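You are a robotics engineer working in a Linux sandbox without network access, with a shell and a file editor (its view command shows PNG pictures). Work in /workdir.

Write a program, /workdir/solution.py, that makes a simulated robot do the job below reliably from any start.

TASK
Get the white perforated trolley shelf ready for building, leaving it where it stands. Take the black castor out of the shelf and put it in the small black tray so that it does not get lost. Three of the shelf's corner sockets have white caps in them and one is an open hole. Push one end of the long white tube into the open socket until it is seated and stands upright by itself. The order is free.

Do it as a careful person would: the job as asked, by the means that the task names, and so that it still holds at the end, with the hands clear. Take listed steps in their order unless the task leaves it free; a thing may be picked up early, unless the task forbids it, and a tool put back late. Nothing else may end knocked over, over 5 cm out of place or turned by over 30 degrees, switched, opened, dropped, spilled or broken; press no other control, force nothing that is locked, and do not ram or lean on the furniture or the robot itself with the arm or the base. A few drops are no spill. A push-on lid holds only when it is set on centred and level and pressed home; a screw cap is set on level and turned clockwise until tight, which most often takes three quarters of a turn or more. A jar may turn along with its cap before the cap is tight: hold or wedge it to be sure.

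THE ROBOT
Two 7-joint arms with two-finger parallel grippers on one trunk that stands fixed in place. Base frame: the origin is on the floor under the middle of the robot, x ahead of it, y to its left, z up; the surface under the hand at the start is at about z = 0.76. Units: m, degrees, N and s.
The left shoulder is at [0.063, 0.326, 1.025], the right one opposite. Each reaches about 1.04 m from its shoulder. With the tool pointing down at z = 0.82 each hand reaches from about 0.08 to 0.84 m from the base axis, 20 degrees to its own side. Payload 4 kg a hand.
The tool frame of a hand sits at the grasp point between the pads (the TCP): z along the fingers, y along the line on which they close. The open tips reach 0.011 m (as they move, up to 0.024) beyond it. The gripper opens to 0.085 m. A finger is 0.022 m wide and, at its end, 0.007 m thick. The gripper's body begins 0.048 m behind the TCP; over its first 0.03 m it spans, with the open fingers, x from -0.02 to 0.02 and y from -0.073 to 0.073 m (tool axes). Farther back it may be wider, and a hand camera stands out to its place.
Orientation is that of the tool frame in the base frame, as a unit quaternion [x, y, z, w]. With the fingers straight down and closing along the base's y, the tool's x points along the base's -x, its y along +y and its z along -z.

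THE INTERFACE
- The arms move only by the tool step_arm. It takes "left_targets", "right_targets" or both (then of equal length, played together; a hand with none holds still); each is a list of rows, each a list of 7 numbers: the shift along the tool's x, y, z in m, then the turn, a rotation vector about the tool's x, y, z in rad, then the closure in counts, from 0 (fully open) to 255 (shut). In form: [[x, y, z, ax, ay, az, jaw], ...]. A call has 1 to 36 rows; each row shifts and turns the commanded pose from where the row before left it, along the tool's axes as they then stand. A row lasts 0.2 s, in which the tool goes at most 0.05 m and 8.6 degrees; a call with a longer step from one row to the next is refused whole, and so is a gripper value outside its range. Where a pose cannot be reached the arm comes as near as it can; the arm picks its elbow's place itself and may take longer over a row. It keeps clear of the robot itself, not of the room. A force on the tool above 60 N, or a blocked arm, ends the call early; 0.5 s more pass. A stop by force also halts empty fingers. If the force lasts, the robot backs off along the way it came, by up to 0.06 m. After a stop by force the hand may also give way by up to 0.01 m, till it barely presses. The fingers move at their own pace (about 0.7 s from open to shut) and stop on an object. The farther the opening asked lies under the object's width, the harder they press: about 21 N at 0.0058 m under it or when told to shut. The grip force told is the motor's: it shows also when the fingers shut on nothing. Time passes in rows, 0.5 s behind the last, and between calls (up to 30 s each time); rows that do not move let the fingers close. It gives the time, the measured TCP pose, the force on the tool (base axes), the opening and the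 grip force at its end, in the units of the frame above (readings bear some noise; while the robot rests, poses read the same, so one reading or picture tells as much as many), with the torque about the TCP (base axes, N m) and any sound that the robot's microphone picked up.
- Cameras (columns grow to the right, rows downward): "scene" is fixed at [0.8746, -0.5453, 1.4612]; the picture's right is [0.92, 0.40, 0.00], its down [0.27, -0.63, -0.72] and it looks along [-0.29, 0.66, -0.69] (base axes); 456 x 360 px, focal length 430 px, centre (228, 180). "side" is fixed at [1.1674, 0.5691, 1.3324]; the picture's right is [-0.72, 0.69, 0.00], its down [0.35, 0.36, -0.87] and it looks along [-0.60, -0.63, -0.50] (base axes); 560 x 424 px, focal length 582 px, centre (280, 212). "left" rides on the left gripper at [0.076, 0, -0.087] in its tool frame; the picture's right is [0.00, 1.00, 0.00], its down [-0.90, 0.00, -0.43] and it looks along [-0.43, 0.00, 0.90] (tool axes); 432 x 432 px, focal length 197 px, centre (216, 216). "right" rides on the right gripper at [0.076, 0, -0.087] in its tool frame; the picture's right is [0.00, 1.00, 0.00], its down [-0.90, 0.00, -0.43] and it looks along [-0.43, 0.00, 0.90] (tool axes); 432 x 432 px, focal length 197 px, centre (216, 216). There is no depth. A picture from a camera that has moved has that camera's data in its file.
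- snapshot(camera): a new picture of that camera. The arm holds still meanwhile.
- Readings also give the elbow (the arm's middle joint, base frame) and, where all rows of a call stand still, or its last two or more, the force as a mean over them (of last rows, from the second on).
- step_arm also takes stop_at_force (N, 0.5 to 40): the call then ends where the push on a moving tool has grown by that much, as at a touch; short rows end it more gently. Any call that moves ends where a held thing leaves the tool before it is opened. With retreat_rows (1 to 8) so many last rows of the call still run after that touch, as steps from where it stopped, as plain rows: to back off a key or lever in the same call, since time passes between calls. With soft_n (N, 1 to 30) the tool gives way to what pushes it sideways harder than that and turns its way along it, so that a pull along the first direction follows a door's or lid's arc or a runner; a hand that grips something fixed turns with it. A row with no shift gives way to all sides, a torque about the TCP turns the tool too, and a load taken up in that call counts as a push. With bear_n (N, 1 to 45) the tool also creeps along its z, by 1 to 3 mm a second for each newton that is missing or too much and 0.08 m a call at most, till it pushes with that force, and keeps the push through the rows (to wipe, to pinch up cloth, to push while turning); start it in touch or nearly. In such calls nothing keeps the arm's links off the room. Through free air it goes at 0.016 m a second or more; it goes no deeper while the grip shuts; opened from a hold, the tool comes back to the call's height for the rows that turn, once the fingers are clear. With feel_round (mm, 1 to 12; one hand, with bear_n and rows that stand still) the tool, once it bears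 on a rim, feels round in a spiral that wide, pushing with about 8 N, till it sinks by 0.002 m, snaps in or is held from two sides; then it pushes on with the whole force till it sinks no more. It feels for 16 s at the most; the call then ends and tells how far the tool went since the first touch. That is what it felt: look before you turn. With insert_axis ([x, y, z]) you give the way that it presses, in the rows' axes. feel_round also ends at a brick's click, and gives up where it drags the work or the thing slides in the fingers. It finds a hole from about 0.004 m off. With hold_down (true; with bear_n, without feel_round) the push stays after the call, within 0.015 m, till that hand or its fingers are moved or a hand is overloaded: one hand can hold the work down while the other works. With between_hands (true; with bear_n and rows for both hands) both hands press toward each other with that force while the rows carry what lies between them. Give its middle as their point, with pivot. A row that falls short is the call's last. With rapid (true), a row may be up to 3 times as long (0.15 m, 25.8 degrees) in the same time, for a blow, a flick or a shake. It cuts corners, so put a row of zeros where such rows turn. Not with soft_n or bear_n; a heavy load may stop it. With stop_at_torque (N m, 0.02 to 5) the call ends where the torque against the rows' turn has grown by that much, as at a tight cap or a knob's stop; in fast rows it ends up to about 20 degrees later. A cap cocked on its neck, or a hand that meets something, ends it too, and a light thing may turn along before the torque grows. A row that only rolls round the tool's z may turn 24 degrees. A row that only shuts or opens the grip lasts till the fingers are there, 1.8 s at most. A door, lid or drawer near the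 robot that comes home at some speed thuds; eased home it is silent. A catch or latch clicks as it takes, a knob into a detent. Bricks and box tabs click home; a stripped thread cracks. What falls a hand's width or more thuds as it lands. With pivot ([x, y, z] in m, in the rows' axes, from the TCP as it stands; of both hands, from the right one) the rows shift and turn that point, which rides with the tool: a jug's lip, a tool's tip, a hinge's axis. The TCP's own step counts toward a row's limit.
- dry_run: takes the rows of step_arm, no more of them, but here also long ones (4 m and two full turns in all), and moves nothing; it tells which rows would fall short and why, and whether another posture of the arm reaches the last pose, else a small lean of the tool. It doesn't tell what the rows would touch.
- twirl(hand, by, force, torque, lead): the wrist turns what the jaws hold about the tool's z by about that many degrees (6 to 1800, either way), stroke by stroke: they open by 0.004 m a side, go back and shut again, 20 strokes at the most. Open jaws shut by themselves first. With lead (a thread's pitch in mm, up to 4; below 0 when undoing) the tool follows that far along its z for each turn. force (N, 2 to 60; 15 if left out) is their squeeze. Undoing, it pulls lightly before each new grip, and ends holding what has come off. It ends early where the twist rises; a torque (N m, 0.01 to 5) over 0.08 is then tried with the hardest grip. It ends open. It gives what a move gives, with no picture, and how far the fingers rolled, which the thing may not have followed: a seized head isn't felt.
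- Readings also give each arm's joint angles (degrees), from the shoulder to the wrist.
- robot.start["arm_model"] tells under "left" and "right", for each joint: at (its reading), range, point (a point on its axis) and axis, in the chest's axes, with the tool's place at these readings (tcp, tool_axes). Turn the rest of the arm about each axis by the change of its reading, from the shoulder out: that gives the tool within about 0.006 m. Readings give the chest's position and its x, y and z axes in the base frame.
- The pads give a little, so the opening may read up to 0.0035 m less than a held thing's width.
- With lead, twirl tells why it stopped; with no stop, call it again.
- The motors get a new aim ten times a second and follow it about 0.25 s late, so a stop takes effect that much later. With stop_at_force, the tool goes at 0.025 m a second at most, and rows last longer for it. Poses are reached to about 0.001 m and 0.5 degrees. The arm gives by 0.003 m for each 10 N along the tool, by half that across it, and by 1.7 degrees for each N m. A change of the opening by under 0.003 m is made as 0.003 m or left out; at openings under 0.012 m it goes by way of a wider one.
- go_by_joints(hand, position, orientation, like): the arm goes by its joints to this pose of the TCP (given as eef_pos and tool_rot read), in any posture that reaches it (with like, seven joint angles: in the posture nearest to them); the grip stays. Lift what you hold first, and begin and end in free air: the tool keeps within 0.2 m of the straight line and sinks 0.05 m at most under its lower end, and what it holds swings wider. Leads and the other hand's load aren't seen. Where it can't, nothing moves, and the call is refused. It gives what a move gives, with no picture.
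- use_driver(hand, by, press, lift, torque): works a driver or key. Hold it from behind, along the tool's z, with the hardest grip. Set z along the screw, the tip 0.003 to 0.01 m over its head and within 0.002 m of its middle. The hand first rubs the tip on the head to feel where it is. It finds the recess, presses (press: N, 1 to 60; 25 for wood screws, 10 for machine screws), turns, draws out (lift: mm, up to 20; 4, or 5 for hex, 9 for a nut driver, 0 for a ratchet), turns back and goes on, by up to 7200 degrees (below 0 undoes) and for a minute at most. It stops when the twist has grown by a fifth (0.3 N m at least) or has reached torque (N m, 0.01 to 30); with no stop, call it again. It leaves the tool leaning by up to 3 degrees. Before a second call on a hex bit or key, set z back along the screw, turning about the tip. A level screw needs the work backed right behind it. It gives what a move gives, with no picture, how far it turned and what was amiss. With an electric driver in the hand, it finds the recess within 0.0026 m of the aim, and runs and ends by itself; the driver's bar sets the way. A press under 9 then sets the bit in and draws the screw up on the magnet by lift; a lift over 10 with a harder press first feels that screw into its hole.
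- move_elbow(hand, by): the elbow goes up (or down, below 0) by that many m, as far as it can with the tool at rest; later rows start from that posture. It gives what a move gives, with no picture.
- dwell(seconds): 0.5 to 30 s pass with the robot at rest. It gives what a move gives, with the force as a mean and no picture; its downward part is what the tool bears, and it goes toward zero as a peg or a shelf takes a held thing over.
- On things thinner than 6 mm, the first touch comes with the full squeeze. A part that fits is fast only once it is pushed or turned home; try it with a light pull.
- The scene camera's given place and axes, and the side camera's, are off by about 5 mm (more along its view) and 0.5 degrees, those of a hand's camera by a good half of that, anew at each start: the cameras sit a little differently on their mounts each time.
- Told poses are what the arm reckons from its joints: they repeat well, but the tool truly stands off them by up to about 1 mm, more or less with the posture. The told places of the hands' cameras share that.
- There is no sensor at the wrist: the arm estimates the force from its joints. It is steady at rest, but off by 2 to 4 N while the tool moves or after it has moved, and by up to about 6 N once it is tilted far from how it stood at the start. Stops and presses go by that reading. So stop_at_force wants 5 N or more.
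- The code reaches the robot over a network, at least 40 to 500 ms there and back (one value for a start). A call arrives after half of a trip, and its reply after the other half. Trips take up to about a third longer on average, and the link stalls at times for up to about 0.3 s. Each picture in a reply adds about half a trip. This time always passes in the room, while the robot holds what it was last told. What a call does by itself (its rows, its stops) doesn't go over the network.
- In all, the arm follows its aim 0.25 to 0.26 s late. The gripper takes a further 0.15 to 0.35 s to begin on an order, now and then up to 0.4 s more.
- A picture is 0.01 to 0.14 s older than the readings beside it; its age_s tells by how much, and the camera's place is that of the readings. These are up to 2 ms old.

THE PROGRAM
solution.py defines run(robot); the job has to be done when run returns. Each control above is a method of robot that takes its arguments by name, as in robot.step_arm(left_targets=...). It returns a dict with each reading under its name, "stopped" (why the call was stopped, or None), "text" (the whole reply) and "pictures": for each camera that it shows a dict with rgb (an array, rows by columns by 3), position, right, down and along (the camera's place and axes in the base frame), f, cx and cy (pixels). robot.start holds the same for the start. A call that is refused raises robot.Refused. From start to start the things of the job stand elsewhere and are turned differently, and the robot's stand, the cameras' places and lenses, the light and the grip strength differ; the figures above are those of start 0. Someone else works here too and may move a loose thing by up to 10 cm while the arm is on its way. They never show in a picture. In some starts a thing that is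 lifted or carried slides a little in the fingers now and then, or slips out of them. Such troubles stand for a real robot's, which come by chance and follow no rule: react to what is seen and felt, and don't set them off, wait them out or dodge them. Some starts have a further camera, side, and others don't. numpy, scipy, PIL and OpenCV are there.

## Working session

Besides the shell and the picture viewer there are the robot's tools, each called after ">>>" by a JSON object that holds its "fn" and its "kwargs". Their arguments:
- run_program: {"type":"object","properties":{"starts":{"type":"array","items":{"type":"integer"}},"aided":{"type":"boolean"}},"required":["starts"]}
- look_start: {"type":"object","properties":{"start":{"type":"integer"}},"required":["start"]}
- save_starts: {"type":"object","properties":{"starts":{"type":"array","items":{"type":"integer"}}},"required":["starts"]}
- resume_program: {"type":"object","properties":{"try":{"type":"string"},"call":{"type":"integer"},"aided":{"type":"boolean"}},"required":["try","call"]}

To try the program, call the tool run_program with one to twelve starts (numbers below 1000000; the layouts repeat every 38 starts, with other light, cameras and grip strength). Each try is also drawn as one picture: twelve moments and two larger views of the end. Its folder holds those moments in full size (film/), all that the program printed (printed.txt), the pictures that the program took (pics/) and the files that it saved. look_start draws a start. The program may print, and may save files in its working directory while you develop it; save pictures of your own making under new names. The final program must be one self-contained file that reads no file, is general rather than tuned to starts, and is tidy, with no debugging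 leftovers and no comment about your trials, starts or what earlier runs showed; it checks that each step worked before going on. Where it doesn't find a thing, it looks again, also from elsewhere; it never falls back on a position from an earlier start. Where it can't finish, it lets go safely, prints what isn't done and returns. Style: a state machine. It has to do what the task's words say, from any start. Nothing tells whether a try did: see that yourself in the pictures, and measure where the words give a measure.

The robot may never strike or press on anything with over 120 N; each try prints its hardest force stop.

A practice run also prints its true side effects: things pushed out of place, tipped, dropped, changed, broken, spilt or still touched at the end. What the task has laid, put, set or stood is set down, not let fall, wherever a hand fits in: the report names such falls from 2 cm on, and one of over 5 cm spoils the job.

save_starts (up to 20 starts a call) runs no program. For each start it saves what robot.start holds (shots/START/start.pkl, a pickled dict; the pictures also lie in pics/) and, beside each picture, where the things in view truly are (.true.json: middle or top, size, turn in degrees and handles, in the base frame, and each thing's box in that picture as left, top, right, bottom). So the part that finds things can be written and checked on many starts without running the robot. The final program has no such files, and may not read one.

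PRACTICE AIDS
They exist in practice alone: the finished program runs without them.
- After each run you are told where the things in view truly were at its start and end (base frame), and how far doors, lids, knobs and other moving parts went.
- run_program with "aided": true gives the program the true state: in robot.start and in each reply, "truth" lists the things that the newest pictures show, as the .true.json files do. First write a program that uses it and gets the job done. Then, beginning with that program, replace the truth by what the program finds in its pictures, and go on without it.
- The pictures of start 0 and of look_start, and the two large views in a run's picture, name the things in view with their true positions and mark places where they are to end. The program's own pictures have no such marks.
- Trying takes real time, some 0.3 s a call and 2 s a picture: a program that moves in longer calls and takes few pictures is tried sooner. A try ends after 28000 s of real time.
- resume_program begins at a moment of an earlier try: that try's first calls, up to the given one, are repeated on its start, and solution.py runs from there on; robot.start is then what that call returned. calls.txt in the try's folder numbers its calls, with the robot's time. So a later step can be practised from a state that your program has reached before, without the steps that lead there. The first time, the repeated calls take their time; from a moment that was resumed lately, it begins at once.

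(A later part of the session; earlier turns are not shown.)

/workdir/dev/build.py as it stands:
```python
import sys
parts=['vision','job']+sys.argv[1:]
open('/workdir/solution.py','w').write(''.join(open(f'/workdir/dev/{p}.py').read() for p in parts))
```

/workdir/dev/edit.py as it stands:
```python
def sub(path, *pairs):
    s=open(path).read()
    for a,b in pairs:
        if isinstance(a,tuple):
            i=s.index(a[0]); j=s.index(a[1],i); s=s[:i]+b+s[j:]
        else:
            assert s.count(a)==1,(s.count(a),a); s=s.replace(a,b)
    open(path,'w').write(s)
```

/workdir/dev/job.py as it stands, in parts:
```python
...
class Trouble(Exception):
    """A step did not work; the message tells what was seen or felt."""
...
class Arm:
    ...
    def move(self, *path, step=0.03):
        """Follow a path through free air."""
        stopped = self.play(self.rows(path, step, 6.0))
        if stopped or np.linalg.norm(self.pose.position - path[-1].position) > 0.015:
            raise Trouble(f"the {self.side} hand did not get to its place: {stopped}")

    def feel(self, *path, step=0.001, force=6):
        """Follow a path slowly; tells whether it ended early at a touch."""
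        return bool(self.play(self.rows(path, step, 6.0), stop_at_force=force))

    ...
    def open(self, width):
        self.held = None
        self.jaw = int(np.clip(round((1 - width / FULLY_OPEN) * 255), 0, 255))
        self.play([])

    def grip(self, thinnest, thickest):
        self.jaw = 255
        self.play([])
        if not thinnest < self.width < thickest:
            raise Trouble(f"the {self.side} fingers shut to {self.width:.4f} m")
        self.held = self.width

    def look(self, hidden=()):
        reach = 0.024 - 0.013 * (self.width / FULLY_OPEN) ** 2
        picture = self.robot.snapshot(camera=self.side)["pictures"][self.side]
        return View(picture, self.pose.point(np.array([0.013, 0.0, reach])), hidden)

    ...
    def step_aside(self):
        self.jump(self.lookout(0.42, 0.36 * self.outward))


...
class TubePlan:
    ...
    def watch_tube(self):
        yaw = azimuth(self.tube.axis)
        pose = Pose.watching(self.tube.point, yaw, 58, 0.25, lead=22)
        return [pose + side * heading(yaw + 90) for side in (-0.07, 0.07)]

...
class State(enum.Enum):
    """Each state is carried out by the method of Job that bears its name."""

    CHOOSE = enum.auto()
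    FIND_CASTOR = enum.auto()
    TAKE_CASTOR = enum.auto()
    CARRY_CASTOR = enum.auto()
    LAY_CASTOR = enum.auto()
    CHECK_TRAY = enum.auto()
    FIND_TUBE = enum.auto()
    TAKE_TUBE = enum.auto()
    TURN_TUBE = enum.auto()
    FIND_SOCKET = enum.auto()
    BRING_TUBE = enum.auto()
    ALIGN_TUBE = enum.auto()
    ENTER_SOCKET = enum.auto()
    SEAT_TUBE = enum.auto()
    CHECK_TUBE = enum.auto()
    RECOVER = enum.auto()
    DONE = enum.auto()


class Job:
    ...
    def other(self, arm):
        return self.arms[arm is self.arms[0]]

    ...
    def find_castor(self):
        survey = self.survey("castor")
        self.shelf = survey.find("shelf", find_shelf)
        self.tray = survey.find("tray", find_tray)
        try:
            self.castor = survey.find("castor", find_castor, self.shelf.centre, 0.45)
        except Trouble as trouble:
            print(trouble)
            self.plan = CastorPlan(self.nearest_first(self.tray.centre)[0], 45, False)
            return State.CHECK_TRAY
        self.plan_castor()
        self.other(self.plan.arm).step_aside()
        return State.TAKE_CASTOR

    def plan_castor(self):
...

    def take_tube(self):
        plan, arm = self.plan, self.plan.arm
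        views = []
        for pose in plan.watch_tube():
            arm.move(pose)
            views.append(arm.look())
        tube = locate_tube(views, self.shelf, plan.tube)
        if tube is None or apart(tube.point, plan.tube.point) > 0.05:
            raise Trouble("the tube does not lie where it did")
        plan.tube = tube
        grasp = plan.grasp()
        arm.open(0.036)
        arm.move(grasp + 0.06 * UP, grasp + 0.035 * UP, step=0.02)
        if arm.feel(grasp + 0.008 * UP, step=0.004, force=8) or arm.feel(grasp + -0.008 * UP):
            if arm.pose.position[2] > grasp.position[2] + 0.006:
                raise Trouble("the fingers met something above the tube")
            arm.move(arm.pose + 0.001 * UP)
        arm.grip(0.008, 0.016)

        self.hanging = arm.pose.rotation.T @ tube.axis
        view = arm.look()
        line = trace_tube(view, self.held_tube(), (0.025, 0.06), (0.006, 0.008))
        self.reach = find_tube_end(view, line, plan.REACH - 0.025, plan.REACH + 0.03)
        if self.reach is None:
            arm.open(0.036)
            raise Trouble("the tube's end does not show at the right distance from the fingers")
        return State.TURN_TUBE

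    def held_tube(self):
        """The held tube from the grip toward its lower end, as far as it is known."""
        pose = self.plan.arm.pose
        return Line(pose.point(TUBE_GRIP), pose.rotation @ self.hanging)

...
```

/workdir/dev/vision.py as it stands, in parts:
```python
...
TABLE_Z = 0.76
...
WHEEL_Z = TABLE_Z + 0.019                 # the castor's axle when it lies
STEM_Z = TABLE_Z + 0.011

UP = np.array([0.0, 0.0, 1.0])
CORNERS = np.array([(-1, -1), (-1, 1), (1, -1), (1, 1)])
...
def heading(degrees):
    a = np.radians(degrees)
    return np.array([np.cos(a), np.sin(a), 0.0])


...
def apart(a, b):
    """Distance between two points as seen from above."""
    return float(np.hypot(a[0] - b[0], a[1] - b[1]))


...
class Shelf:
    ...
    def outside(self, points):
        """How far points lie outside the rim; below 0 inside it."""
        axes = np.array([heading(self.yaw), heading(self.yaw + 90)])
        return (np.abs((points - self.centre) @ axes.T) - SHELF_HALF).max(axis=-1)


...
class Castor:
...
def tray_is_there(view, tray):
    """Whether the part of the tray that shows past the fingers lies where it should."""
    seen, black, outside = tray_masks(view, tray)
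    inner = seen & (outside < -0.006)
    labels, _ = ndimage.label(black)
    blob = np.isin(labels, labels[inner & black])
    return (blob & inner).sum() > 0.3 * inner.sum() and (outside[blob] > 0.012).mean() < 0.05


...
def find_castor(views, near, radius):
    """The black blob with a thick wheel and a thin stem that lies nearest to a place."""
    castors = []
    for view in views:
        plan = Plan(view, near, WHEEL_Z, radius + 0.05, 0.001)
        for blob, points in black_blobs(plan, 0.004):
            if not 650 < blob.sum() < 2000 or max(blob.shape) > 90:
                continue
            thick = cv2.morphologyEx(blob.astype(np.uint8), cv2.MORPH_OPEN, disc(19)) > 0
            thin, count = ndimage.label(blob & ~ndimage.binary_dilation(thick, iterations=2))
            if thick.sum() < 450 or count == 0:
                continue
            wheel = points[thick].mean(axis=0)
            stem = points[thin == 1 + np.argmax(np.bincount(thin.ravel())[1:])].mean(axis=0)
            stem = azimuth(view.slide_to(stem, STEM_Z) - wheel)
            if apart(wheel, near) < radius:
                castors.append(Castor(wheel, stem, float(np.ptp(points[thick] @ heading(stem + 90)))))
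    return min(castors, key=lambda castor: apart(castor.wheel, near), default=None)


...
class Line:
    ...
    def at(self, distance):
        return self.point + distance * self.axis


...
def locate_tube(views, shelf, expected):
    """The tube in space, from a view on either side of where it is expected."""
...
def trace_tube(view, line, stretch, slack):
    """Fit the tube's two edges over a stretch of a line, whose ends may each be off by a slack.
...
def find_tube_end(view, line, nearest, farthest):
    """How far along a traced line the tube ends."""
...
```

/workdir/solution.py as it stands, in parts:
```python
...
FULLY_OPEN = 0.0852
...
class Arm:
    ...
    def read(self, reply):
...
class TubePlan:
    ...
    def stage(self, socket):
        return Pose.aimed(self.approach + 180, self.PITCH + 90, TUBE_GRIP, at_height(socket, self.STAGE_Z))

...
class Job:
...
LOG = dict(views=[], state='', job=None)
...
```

```bash
cd /workdir; cp solution.py dev/solution_v2_debug.py.bak; cat > /tmp/e.py <<'EOF'
import sys; sys.path.insert(0,'dev')
from edit import sub
sub('dev/vision.py',
("(outside[blob] > 0.012).mean() < 0.05","(outside[blob] > 0.014).mean() < 0.1"),
("""            if apart(wheel, near) < radius:
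                castors.append(Castor(wheel, stem, float(np.ptp(points[thick] @ heading(stem + 90)))))
""","""            if apart(wheel, near) < radius:
                width = float(np.ptp(points[thick] @ heading(stem + 90)))
                castors.append(Castor(wheel - FORK_SHIFT * heading(stem), stem, width))
"""),
("STEM_Z = TABLE_Z + 0.011\n","STEM_Z = TABLE_Z + 0.011\nFORK_SHIFT = 0.004                        # from the axle to the middle of wheel and fork\n"),
)
sub('dev/job.py',
("    TAKE_TUBE = enum.auto()\n","    LOCATE_TUBE = enum.auto()\n    TAKE_TUBE = enum.auto()\n"),
("""        self.other(self.plan.arm).step_aside()
        return State.TAKE_TUBE
""","""        self.other(self.plan.arm).step_aside()
        return State.LOCATE_TUBE
"""),
(("    def take_tube(self):","    def held_tube(self):"),'''    def locate_tube(self):
        plan, arm = self.plan, self.plan.arm
        views = []
        for pose in plan.watch_tube():
            arm.move(pose)
            views.append(arm.look())
        tube = locate_tube(views, self.shelf, plan.tube)
        if tube is None or apart(tube.point, plan.tube.point) > 0.05:
            raise Trouble("the tube does not lie where it did")
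        plan.tube = tube
        return State.TAKE_TUBE

    def take_tube(self):
        plan, arm = self.plan, self.plan.arm
        grasp = plan.grasp()
        arm.open(0.036)
        arm.move(grasp + 0.06 * UP, grasp + 0.035 * UP, step=0.02)
        if arm.feel(grasp + 0.008 * UP, step=0.004, force=8) or arm.feel(grasp + -0.008 * UP):
            if arm.pose.position[2] > grasp.position[2] + 0.006:
                raise Trouble("the fingers met something above the tube")
            arm.move(arm.pose + 0.001 * UP)
        arm.grip(0.008, 0.016)

        self.hanging = arm.pose.rotation.T @ plan.tube.axis
        view = arm.look()
        line = trace_tube(view, self.held_tube(), (0.025, 0.05), (0.006, 0.008))
        self.reach = find_tube_end(view, line, plan.REACH - 0.04, plan.REACH + 0.045)
        if self.reach is not None and abs(self.reach - plan.REACH) < 0.015:
            return State.TURN_TUBE
        arm.open(0.036)
        if self.reach is None:
            raise Trouble("the tube's end does not show in front of the fingers")
        print("The tube is taken anew, at the right distance from its end.")
        plan.tube.point = plan.tube.at(self.reach - plan.REACH)
        arm.move(arm.pose + 0.04 * UP, step=0.015)
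        return State.TAKE_TUBE

'''),
)
EOF
python /tmp/e.py; cat dev/t9.py; cat runs/012_start112/detail.txt | head -150
```

```text
import sys; sys.path.insert(0,'dev')
from data import *; from vision import *
import inspect, vision
src=inspect.getsource(find_tube_end).replace("return strip.along[index] - bulge if score[index] > 0.4 else None","return round(strip.along[index] - bulge,3), round(float(score[index]),2)")
ns=dict(vars(vision)); exec(src,ns); f=ns['find_tube_end']
for d in sorted(glob.glob('runs/01[12]*')):
    w=logviews(d,'take_tube')[-1]; l=notes(d,'take_tube','trace_tube')[-1]
    V=logviews(d,'align_tube'); L=notes(d,'align_tube','trace_tube'); e=f(w,l,0.05,0.135)
    print(d[-3:],'%.2f'%l.score,*e,'| none',f(w,l,0.035,e[0]-0.012)[1],f(w,l,e[0]+0.02,0.135)[1],'| stage',*f(V[0],L[0],0.06,0.115),'| none',f(V[0],L[0],0.04,e[0]-0.012)[1])
choose t=0.0 
find_castor t=0.0 
       r [ 0.4611 -0.1822  1.0548] F[ 4.4 -0.8  1.7] w0.0851 g0.0  
       l [0.4606 0.1222 1.0549] F[-1.5 -3.1 -1.5] w0.0851 g0.1  
   find_shelf Shelf(centre=array([ 0.72 , -0.07 ,  0.794]), yaw=np.float64(90.0), score=1.0706571340560913, socket=array([0.641, 0.07 , 0.794]))
   find_tray Tray(centre=array([0.9488, 0.0843, 0.772 ]), yaw=np.float64(15.0), score=0.8891976380687738)
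   find_castor Castor(wheel=array([ 0.7172, -0.08  ,  0.779 ]), stem=-93.2208260012949, width=0.03761576810162137)
       r [ 0.4056 -0.3619  1.056 ] F[3.2 3.5 0.5] w0.0851 g0.1  
take_castor t=31.0 {'arm': 'left', 'pitch': 45.0, 'stem_ahead': 1.0}
       l [0.7239 0.0291 0.8546] F[-1.8 -0.2 -2.4] w0.0851 g0.1  
   find_castor Castor(wheel=array([ 0.7179, -0.0758,  0.779 ]), stem=-88.57107453109636, width=0.02506703630522855)
       l [0.7242 0.0284 0.8545] F[-1.7 -0.5 -2.5] w0.0493 g0.0  
       l [ 0.7177 -0.0674  0.8361] F[-0.9  0.7 -2.6] w0.0493 g0.1  
       l [ 0.7175 -0.069   0.7912] F[-0.2  0.6 -1.1] w0.0493 g0.1  
       l [ 0.7177 -0.069   0.7908] F[-0.9 -0.8 -2.6] w0.0235 g42.8  
       l [ 0.7178 -0.0678  0.8722] F[-1.  -0.9 -2.3] w0.0235 g42.5  
carry_castor t=48.4 
       l [0.7931 0.1272 0.8774] F[-2.3 -4.2 -1. ] w0.0235 g42.8  
   find_tray Tray(centre=array([0.9481, 0.0842, 0.772 ]), yaw=np.float64(15.0), score=0.8771735109137995)
lay_castor t=52.3 
       l [0.9201 0.0918 0.829 ] F[-0.6 -3.7  0.3] w0.0235 g43.0  
       l [0.9516 0.0835 0.7945] F[-1.4 -2.4  1.5] w0.0235 g43.0  
       l [0.9545 0.0825 0.7931] F[-2.4 -2.6  0.7] w0.0235 g43.0 stopped in row 13 (left hand): the force on the tool changed by as much as was asked; the commanded pose now lies on the row's line, as far along as t 
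     tray_is_there True
       l [0.9545 0.0825 0.7931] F[-2.2 -2.8  0.7] w0.0392 g0.1  
       l [0.9544 0.0825 0.852 ] F[-1.8 -2.5 -1.7] w0.0392 g0.1  
check_tray t=69.7 
       l [0.7924 0.127  0.8771] F[-0.3 -2.1 -0.2] w0.0392 g0.1  
   find_tray Tray(centre=array([0.9477, 0.0841, 0.772 ]), yaw=np.float64(15.0), score=0.8778146917681802)
     tray_is_filled True
       l [0.7923 0.1267 0.9776] F[-1.6 -3.1 -2.1] w0.0392 g0.1  
choose t=75.1 
find_tube t=75.1 
       l [0.7922 0.1267 0.9773] F[-1.5 -2.7 -2. ] w0.0848 g0.0  
       r [ 0.461  -0.1824  1.0551] F[0.8 0.  0.6] w0.0851 g0.1  
       l [0.46   0.1223 1.0551] F[-1.  -2.8 -0.5] w0.0848 g0.1  
   find_shelf Shelf(centre=array([ 0.718, -0.07 ,  0.794]), yaw=np.float64(90.0), score=1.0889265537261963, socket=array([0.639, 0.07 , 0.794]))
   find_tube Line(point=array([0.724, 0.172, 0.766]), axis=array([1., 0., 0.]), score=0.9004271030426025)
       r [ 0.4057 -0.3627  1.0559] F[2.2 2.7 0.5] w0.0851 g0.0  
take_tube t=94.5 {'arm': 'left', 'tube': Line(point=array([0.724, 0.172, 0.766]), axis=array([1., 0., 0.]), score=0.0), 'approach': -44.0, 'radius': 0.6}
       l [0.5701 0.1015 0.9015] F[-1.9 -2.  -0.1] w0.0848 g0.0  
       l [0.5698 0.2423 0.9025] F[-1.7 -3.6 -0.5] w0.0848 g0.0  
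   find_tube Line(point=array([0.724, 0.168, 0.766]), axis=array([1., 0., 0.]), score=0.7572942972183228)
   find_tube Line(point=array([0.7239, 0.166 , 0.766 ]), axis=array([-0.9998,  0.0175,  0.    ]), score=0.8279950022697449)
     trace_tube Line(point=array([0.724 , 0.1657, 0.7654]), axis=array([ 0.9999, -0.0157, -0.0042]), score=0.5229190587997437)
     trace_tube Line(point=array([0.7239, 0.1674, 0.7656]), axis=array([-0.9999,  0.0109,  0.0019]), score=0.46759361028671265)
     find_tube_end 0.12100854490720532
     find_tube_end 0.12002796545953515
     locate_tube Line(point=array([0.7238, 0.1665, 0.766 ]), axis=array([ 0.9999, -0.0137,  0.    ]), score=0.0)
       l [0.5697 0.2421 0.9024] F[-1.5 -3.4 -0.3] w0.0361 g0.0  
       l [0.7506 0.1657 0.8204] F[-1.2 -0.9  0.4] w0.0361 g0.0  
       l [0.7511 0.1664 0.794 ] F[-1.6 -2.   1.2] w0.0361 g0.1  
       l [0.7511 0.1667 0.7854] F[-2.5  0.2  1.4] w0.0361 g0.5 stopped in row 14 (left hand): the force on the tool changed by as much as was asked; the commanded pose now lies on the row's line, as far along as t 
       l [0.7513 0.1667 0.7867] F[-2.1 -0.1 -0.2] w0.0361 g0.0  
       l [0.7513 0.1667 0.7869] F[-1.7 -0.5  0. ] w0.0123 g43.3  
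     trace_tube Line(point=array([0.7563, 0.1619, 0.7669]), axis=array([ 0.9999,  0.0113, -0.0002]), score=0.5046427845954895)
     find_tube_end 0.08588943571480163
turn_tube t=117.3 
       l [0.6591 0.2029 0.9303] F[-1.  -1.8 -2.4] w0.012 g42.4  
       l [0.6532 0.2006 0.9284] F[-1.1 -1.5 -1.8] w0.012 g42.9  
bring_tube t=128.3 
       l [0.6248 0.0841 0.9251] F[-2.3 -1.7 -2.2] w0.012 g42.7  
       r [0.5736 0.0039 0.8238] F[1.6 2.2 0. ] w0.0851 g0.0  
align_tube t=137.6 
     find_hole [0.6458 0.0715 0.794 ]
     find_hole [0.639  0.0678 0.794 ]
     trace_tube Line(point=array([0.6414, 0.0726, 0.92  ]), axis=array([ 0.0012,  0.0026, -1.    ]), score=0.8345840573310852)
     trace_tube Line(point=array([0.6401, 0.0694, 0.9199]), axis=array([-0.0388,  0.0314, -0.9988]), score=0.9929386377334595)
     find_tube_end 0.08573490106705729
       l [0.6261 0.0854 0.9014] F[-1.2 -3.3 -0.3] w0.012 g42.7  
     find_hole [0.6465 0.0705 0.794 ]
     find_hole [0.6392 0.0675 0.794 ]
     trace_tube Line(point=array([0.6431, 0.074 , 0.8972]), axis=array([-0.0016,  0.0023, -1.    ]), score=0.9379096627235413)
     trace_tube Line(point=array([0.642 , 0.0701, 0.8972]), axis=array([-0.0052,  0.0056, -1.    ]), score=0.9804462194442749)
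     find_tube_end 0.08486628054332856
       l [0.6265 0.0852 0.9037] F[-1.4 -3.  -2.2] w0.012 g43.5  
     find_hole [0.6463 0.0705 0.794 ]
     find_hole [0.6392 0.0675 0.794 ]
     trace_tube Line(point=array([0.6437, 0.0739, 0.8995]), axis=array([-0.0111, -0.0021, -0.9999]), score=0.9393951892852783)
     trace_tube Line(point=array([0.6423, 0.07  , 0.8995]), axis=array([-0.0041,  0.0052, -1.    ]), score=0.9913942813873291)
     find_tube_end 0.08406118533423047
enter_socket t=144.3 
       l [0.6262 0.085  0.8929] F[-0.8 -2.7 -1.5] w0.012 g42.8  
       l [0.6266 0.0843 0.8748] F[-1.4 -2.1  0. ] w0.012 g42.5  
seat_tube t=152.7 
       l [0.6266 0.0843 0.8749] F[-1.3 -2.4  0.1] w0.012 g42.6  
       l [0.6268 0.0851 0.872 ] F[-2.1 -3.4  2.7] w0.012 g42.7  
       l [0.6262 0.0849 0.8704] F[-1.9 -3.   5.5] w0.012 g42.6  
       l [0.6263 0.0852 0.8692] F[-3.  -1.4 10.4] w0.012 g42.6  
       l [0.6261 0.0853 0.869 ] F[-1.2 -3.1 16. ] w0.012 g42.9  
       l [0.6261 0.0853 0.8688] F[-1.5 -3.2 21.6] w0.012 g42.8  
       l [0.626  0.0852 0.8684] F[-1.7 -2.8 26.9] w0.012 g42.7  
       l [0.6262 0.085  0.8689] F[-1.  -3.   2.5] w0.012 g42.6  
check_tube t=170.3 
       l [0.6259 0.0852 0.8671] F[-1.6 -2.4 -0.8] w0.0501 g0.1  
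       l [0.5901 0.12   0.8894] F[-0.7 -3.  -3.5] w0.0501 g0.0  
     trace_tube Line(point=array([0.6419, 0.0693, 0.794 ]), axis=array([-0.0052,  0.0053,  1.    ]), score=0.8772714734077454)
     trace_tube Line(point=array([0.6436, 0.0736, 0.794 ]), axis=array([-0.0025, -0.0027,  1.    ]), score=0.884235143661499)
       r [ 0.526  -0.046   1.0004] F[ 3.2  0.9 -0.7] w0.0851 g0.0  
       l [0.5354 0.1729 0.9995] F[-1.  -1.8 -2.6] w0.0501 g0.1  
```

```bash
cd /workdir; cat > dev/stage_body.py <<'EOF'


# ---- development only: staged mishaps
class Proxy:
    def __init__(self, robot, drop):
        self.r = robot; self.drop = drop; self.count = 0
    def __getattr__(self, n): return getattr(self.r, n)
    def step_arm(self, **k):
        key = 'left_targets' if 'left_targets' in k else 'right_targets'
        rows = k[key]
        if self.drop and LOG['state'] == self.drop[0] and rows[0][6] == 255 and np.abs(np.array(rows)[:, :6]).sum() > 0:
            self.count += 1
            if self.count == self.drop[1]:
                share, kind = self.drop[2:4]; self.drop = None
                cut = max(1, int((len(rows) - 2) * share))
                self.r.step_arm(**{key: rows[:cut] + [[0] * 6 + [255]]})
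                w = LOG['job'].plan.arm.width
                jaw = int(round((1 - (w + 0.012) / FULLY_OPEN) * 255))
                self.r.step_arm(**{key: [[0] * 6 + [jaw]] * 4})
                if kind == 'up': self.r.step_arm(**{key: [[0, 0, -0.02, 0, 0, 0, jaw]] * 2 + [[0] * 6 + [jaw]] * 2})
                reply = dict(self.r.step_arm(**{key: [[0] * 6 + [255]] * 3}))
                reply['stopped'] = 'staged slip'
                print('STAGED slip at', np.round(reply[key[:-8] + '_eef_pos'], 3), reply[key[:-8] + '_grip_width'])
                return reply
        return self.r.step_arm(**k)
def corrupt(state, what, by, visit=1):
    f = getattr(Job, state); n = [0]
    def g(self):
        n[0] += 1
        if n[0] == visit:
            d = np.array([by[0], by[1], 0.0]); print('STAGED', state, what, by)
            if what == 'tray': self.tray.centre = self.tray.centre + d
            if what == 'castor': self.castor.wheel = self.castor.wheel + d
            if what == 'tube': self.plan.tube.point = self.plan.tube.point + d
            if what == 'along': self.plan.tube.point = self.plan.tube.at(by[0])
            if what == 'socket': self.shelf.socket = self.shelf.socket + d; self.shelf.centre = self.shelf.centre + d
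            if what == 'rim': self.rim_touch = self.rim_touch + d
        return f(self)
    setattr(Job, state, g)
def run(robot):
    key = tuple(np.round(robot.start['left_eef_pos'], 3)) + tuple(np.round(robot.start['right_eef_pos'], 3))
    key = min(SCENES, key=lambda k: np.abs(np.array(k) - key).sum())
    drop = None
    for s in SCENES[key]:
        if s[0] == 'drop': drop = s[1:]
        elif s[0] == 'skip': pass
        else: corrupt(*s)
    job = Job(Proxy(robot, drop))
    if ('skip', 'castor') in SCENES[key]: job.castor_stowed = True
    if ('skip', 'tube') in SCENES[key]: job.picks['tube'] = 99
    try: job.run()
    finally: pickle.dump(LOG['views'], open('log.pkl', 'wb'))
EOF
cat > dev/mkstage.py <<'EOF'
import pickle, numpy as np, subprocess
def build(scenes):
    t={}
    for n,s in scenes.items():
        st=pickle.load(open(f'/workdir/shots/{n}/start.pkl','rb'))
        t[tuple(float(x) for x in list(st['left_eef_pos'])+list(st['right_eef_pos']))]=s
    assert len(t)==len(scenes)
    open('/workdir/dev/stage.py','w').write(open('/workdir/dev/stage_body.py').read()+f'\nSCENES = {t!r}\n')
    subprocess.run(['python','/workdir/dev/build.py','debug','stage'],check=True)
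    print(list(scenes))
EOF
python - <<'EOF'
import sys; sys.path.insert(0,'/workdir/dev')
from mkstage import build
T=('skip','tube')
build({10:[T,('drop','take_castor',1,0.5,'')],
 11:[T,('drop','take_castor',1,1.0,'')],
 12:[T,('drop','carry_castor',1,0.4,'')],
 13:[T,('drop','carry_castor',1,0.8,'')],
 14:[T,('drop','lay_castor',1,0.3,'')],
 15:[T,('drop','lay_castor',1,0.7,'')],
 16:[T,('carry_castor','tray',(0.07,-0.07))],
 17:[T,('lay_castor','tray',(-0.05,0.06))],
 18:[T,('lay_castor','tray',(0.02,-0.02))],
 19:[T,('take_castor','castor',(0.03,0.05))],
 20:[T,('drop','carry_castor',1,1.0,'')],
 21:[T,('drop','carry_castor',1,0.6,'')],
})
EOF
python -c "import ast;ast.parse(open('/workdir/solution.py').read())"
```

```text
[10, 11, 12, 13, 14, 15, 16, 17, 18, 19, 20, 21]
```

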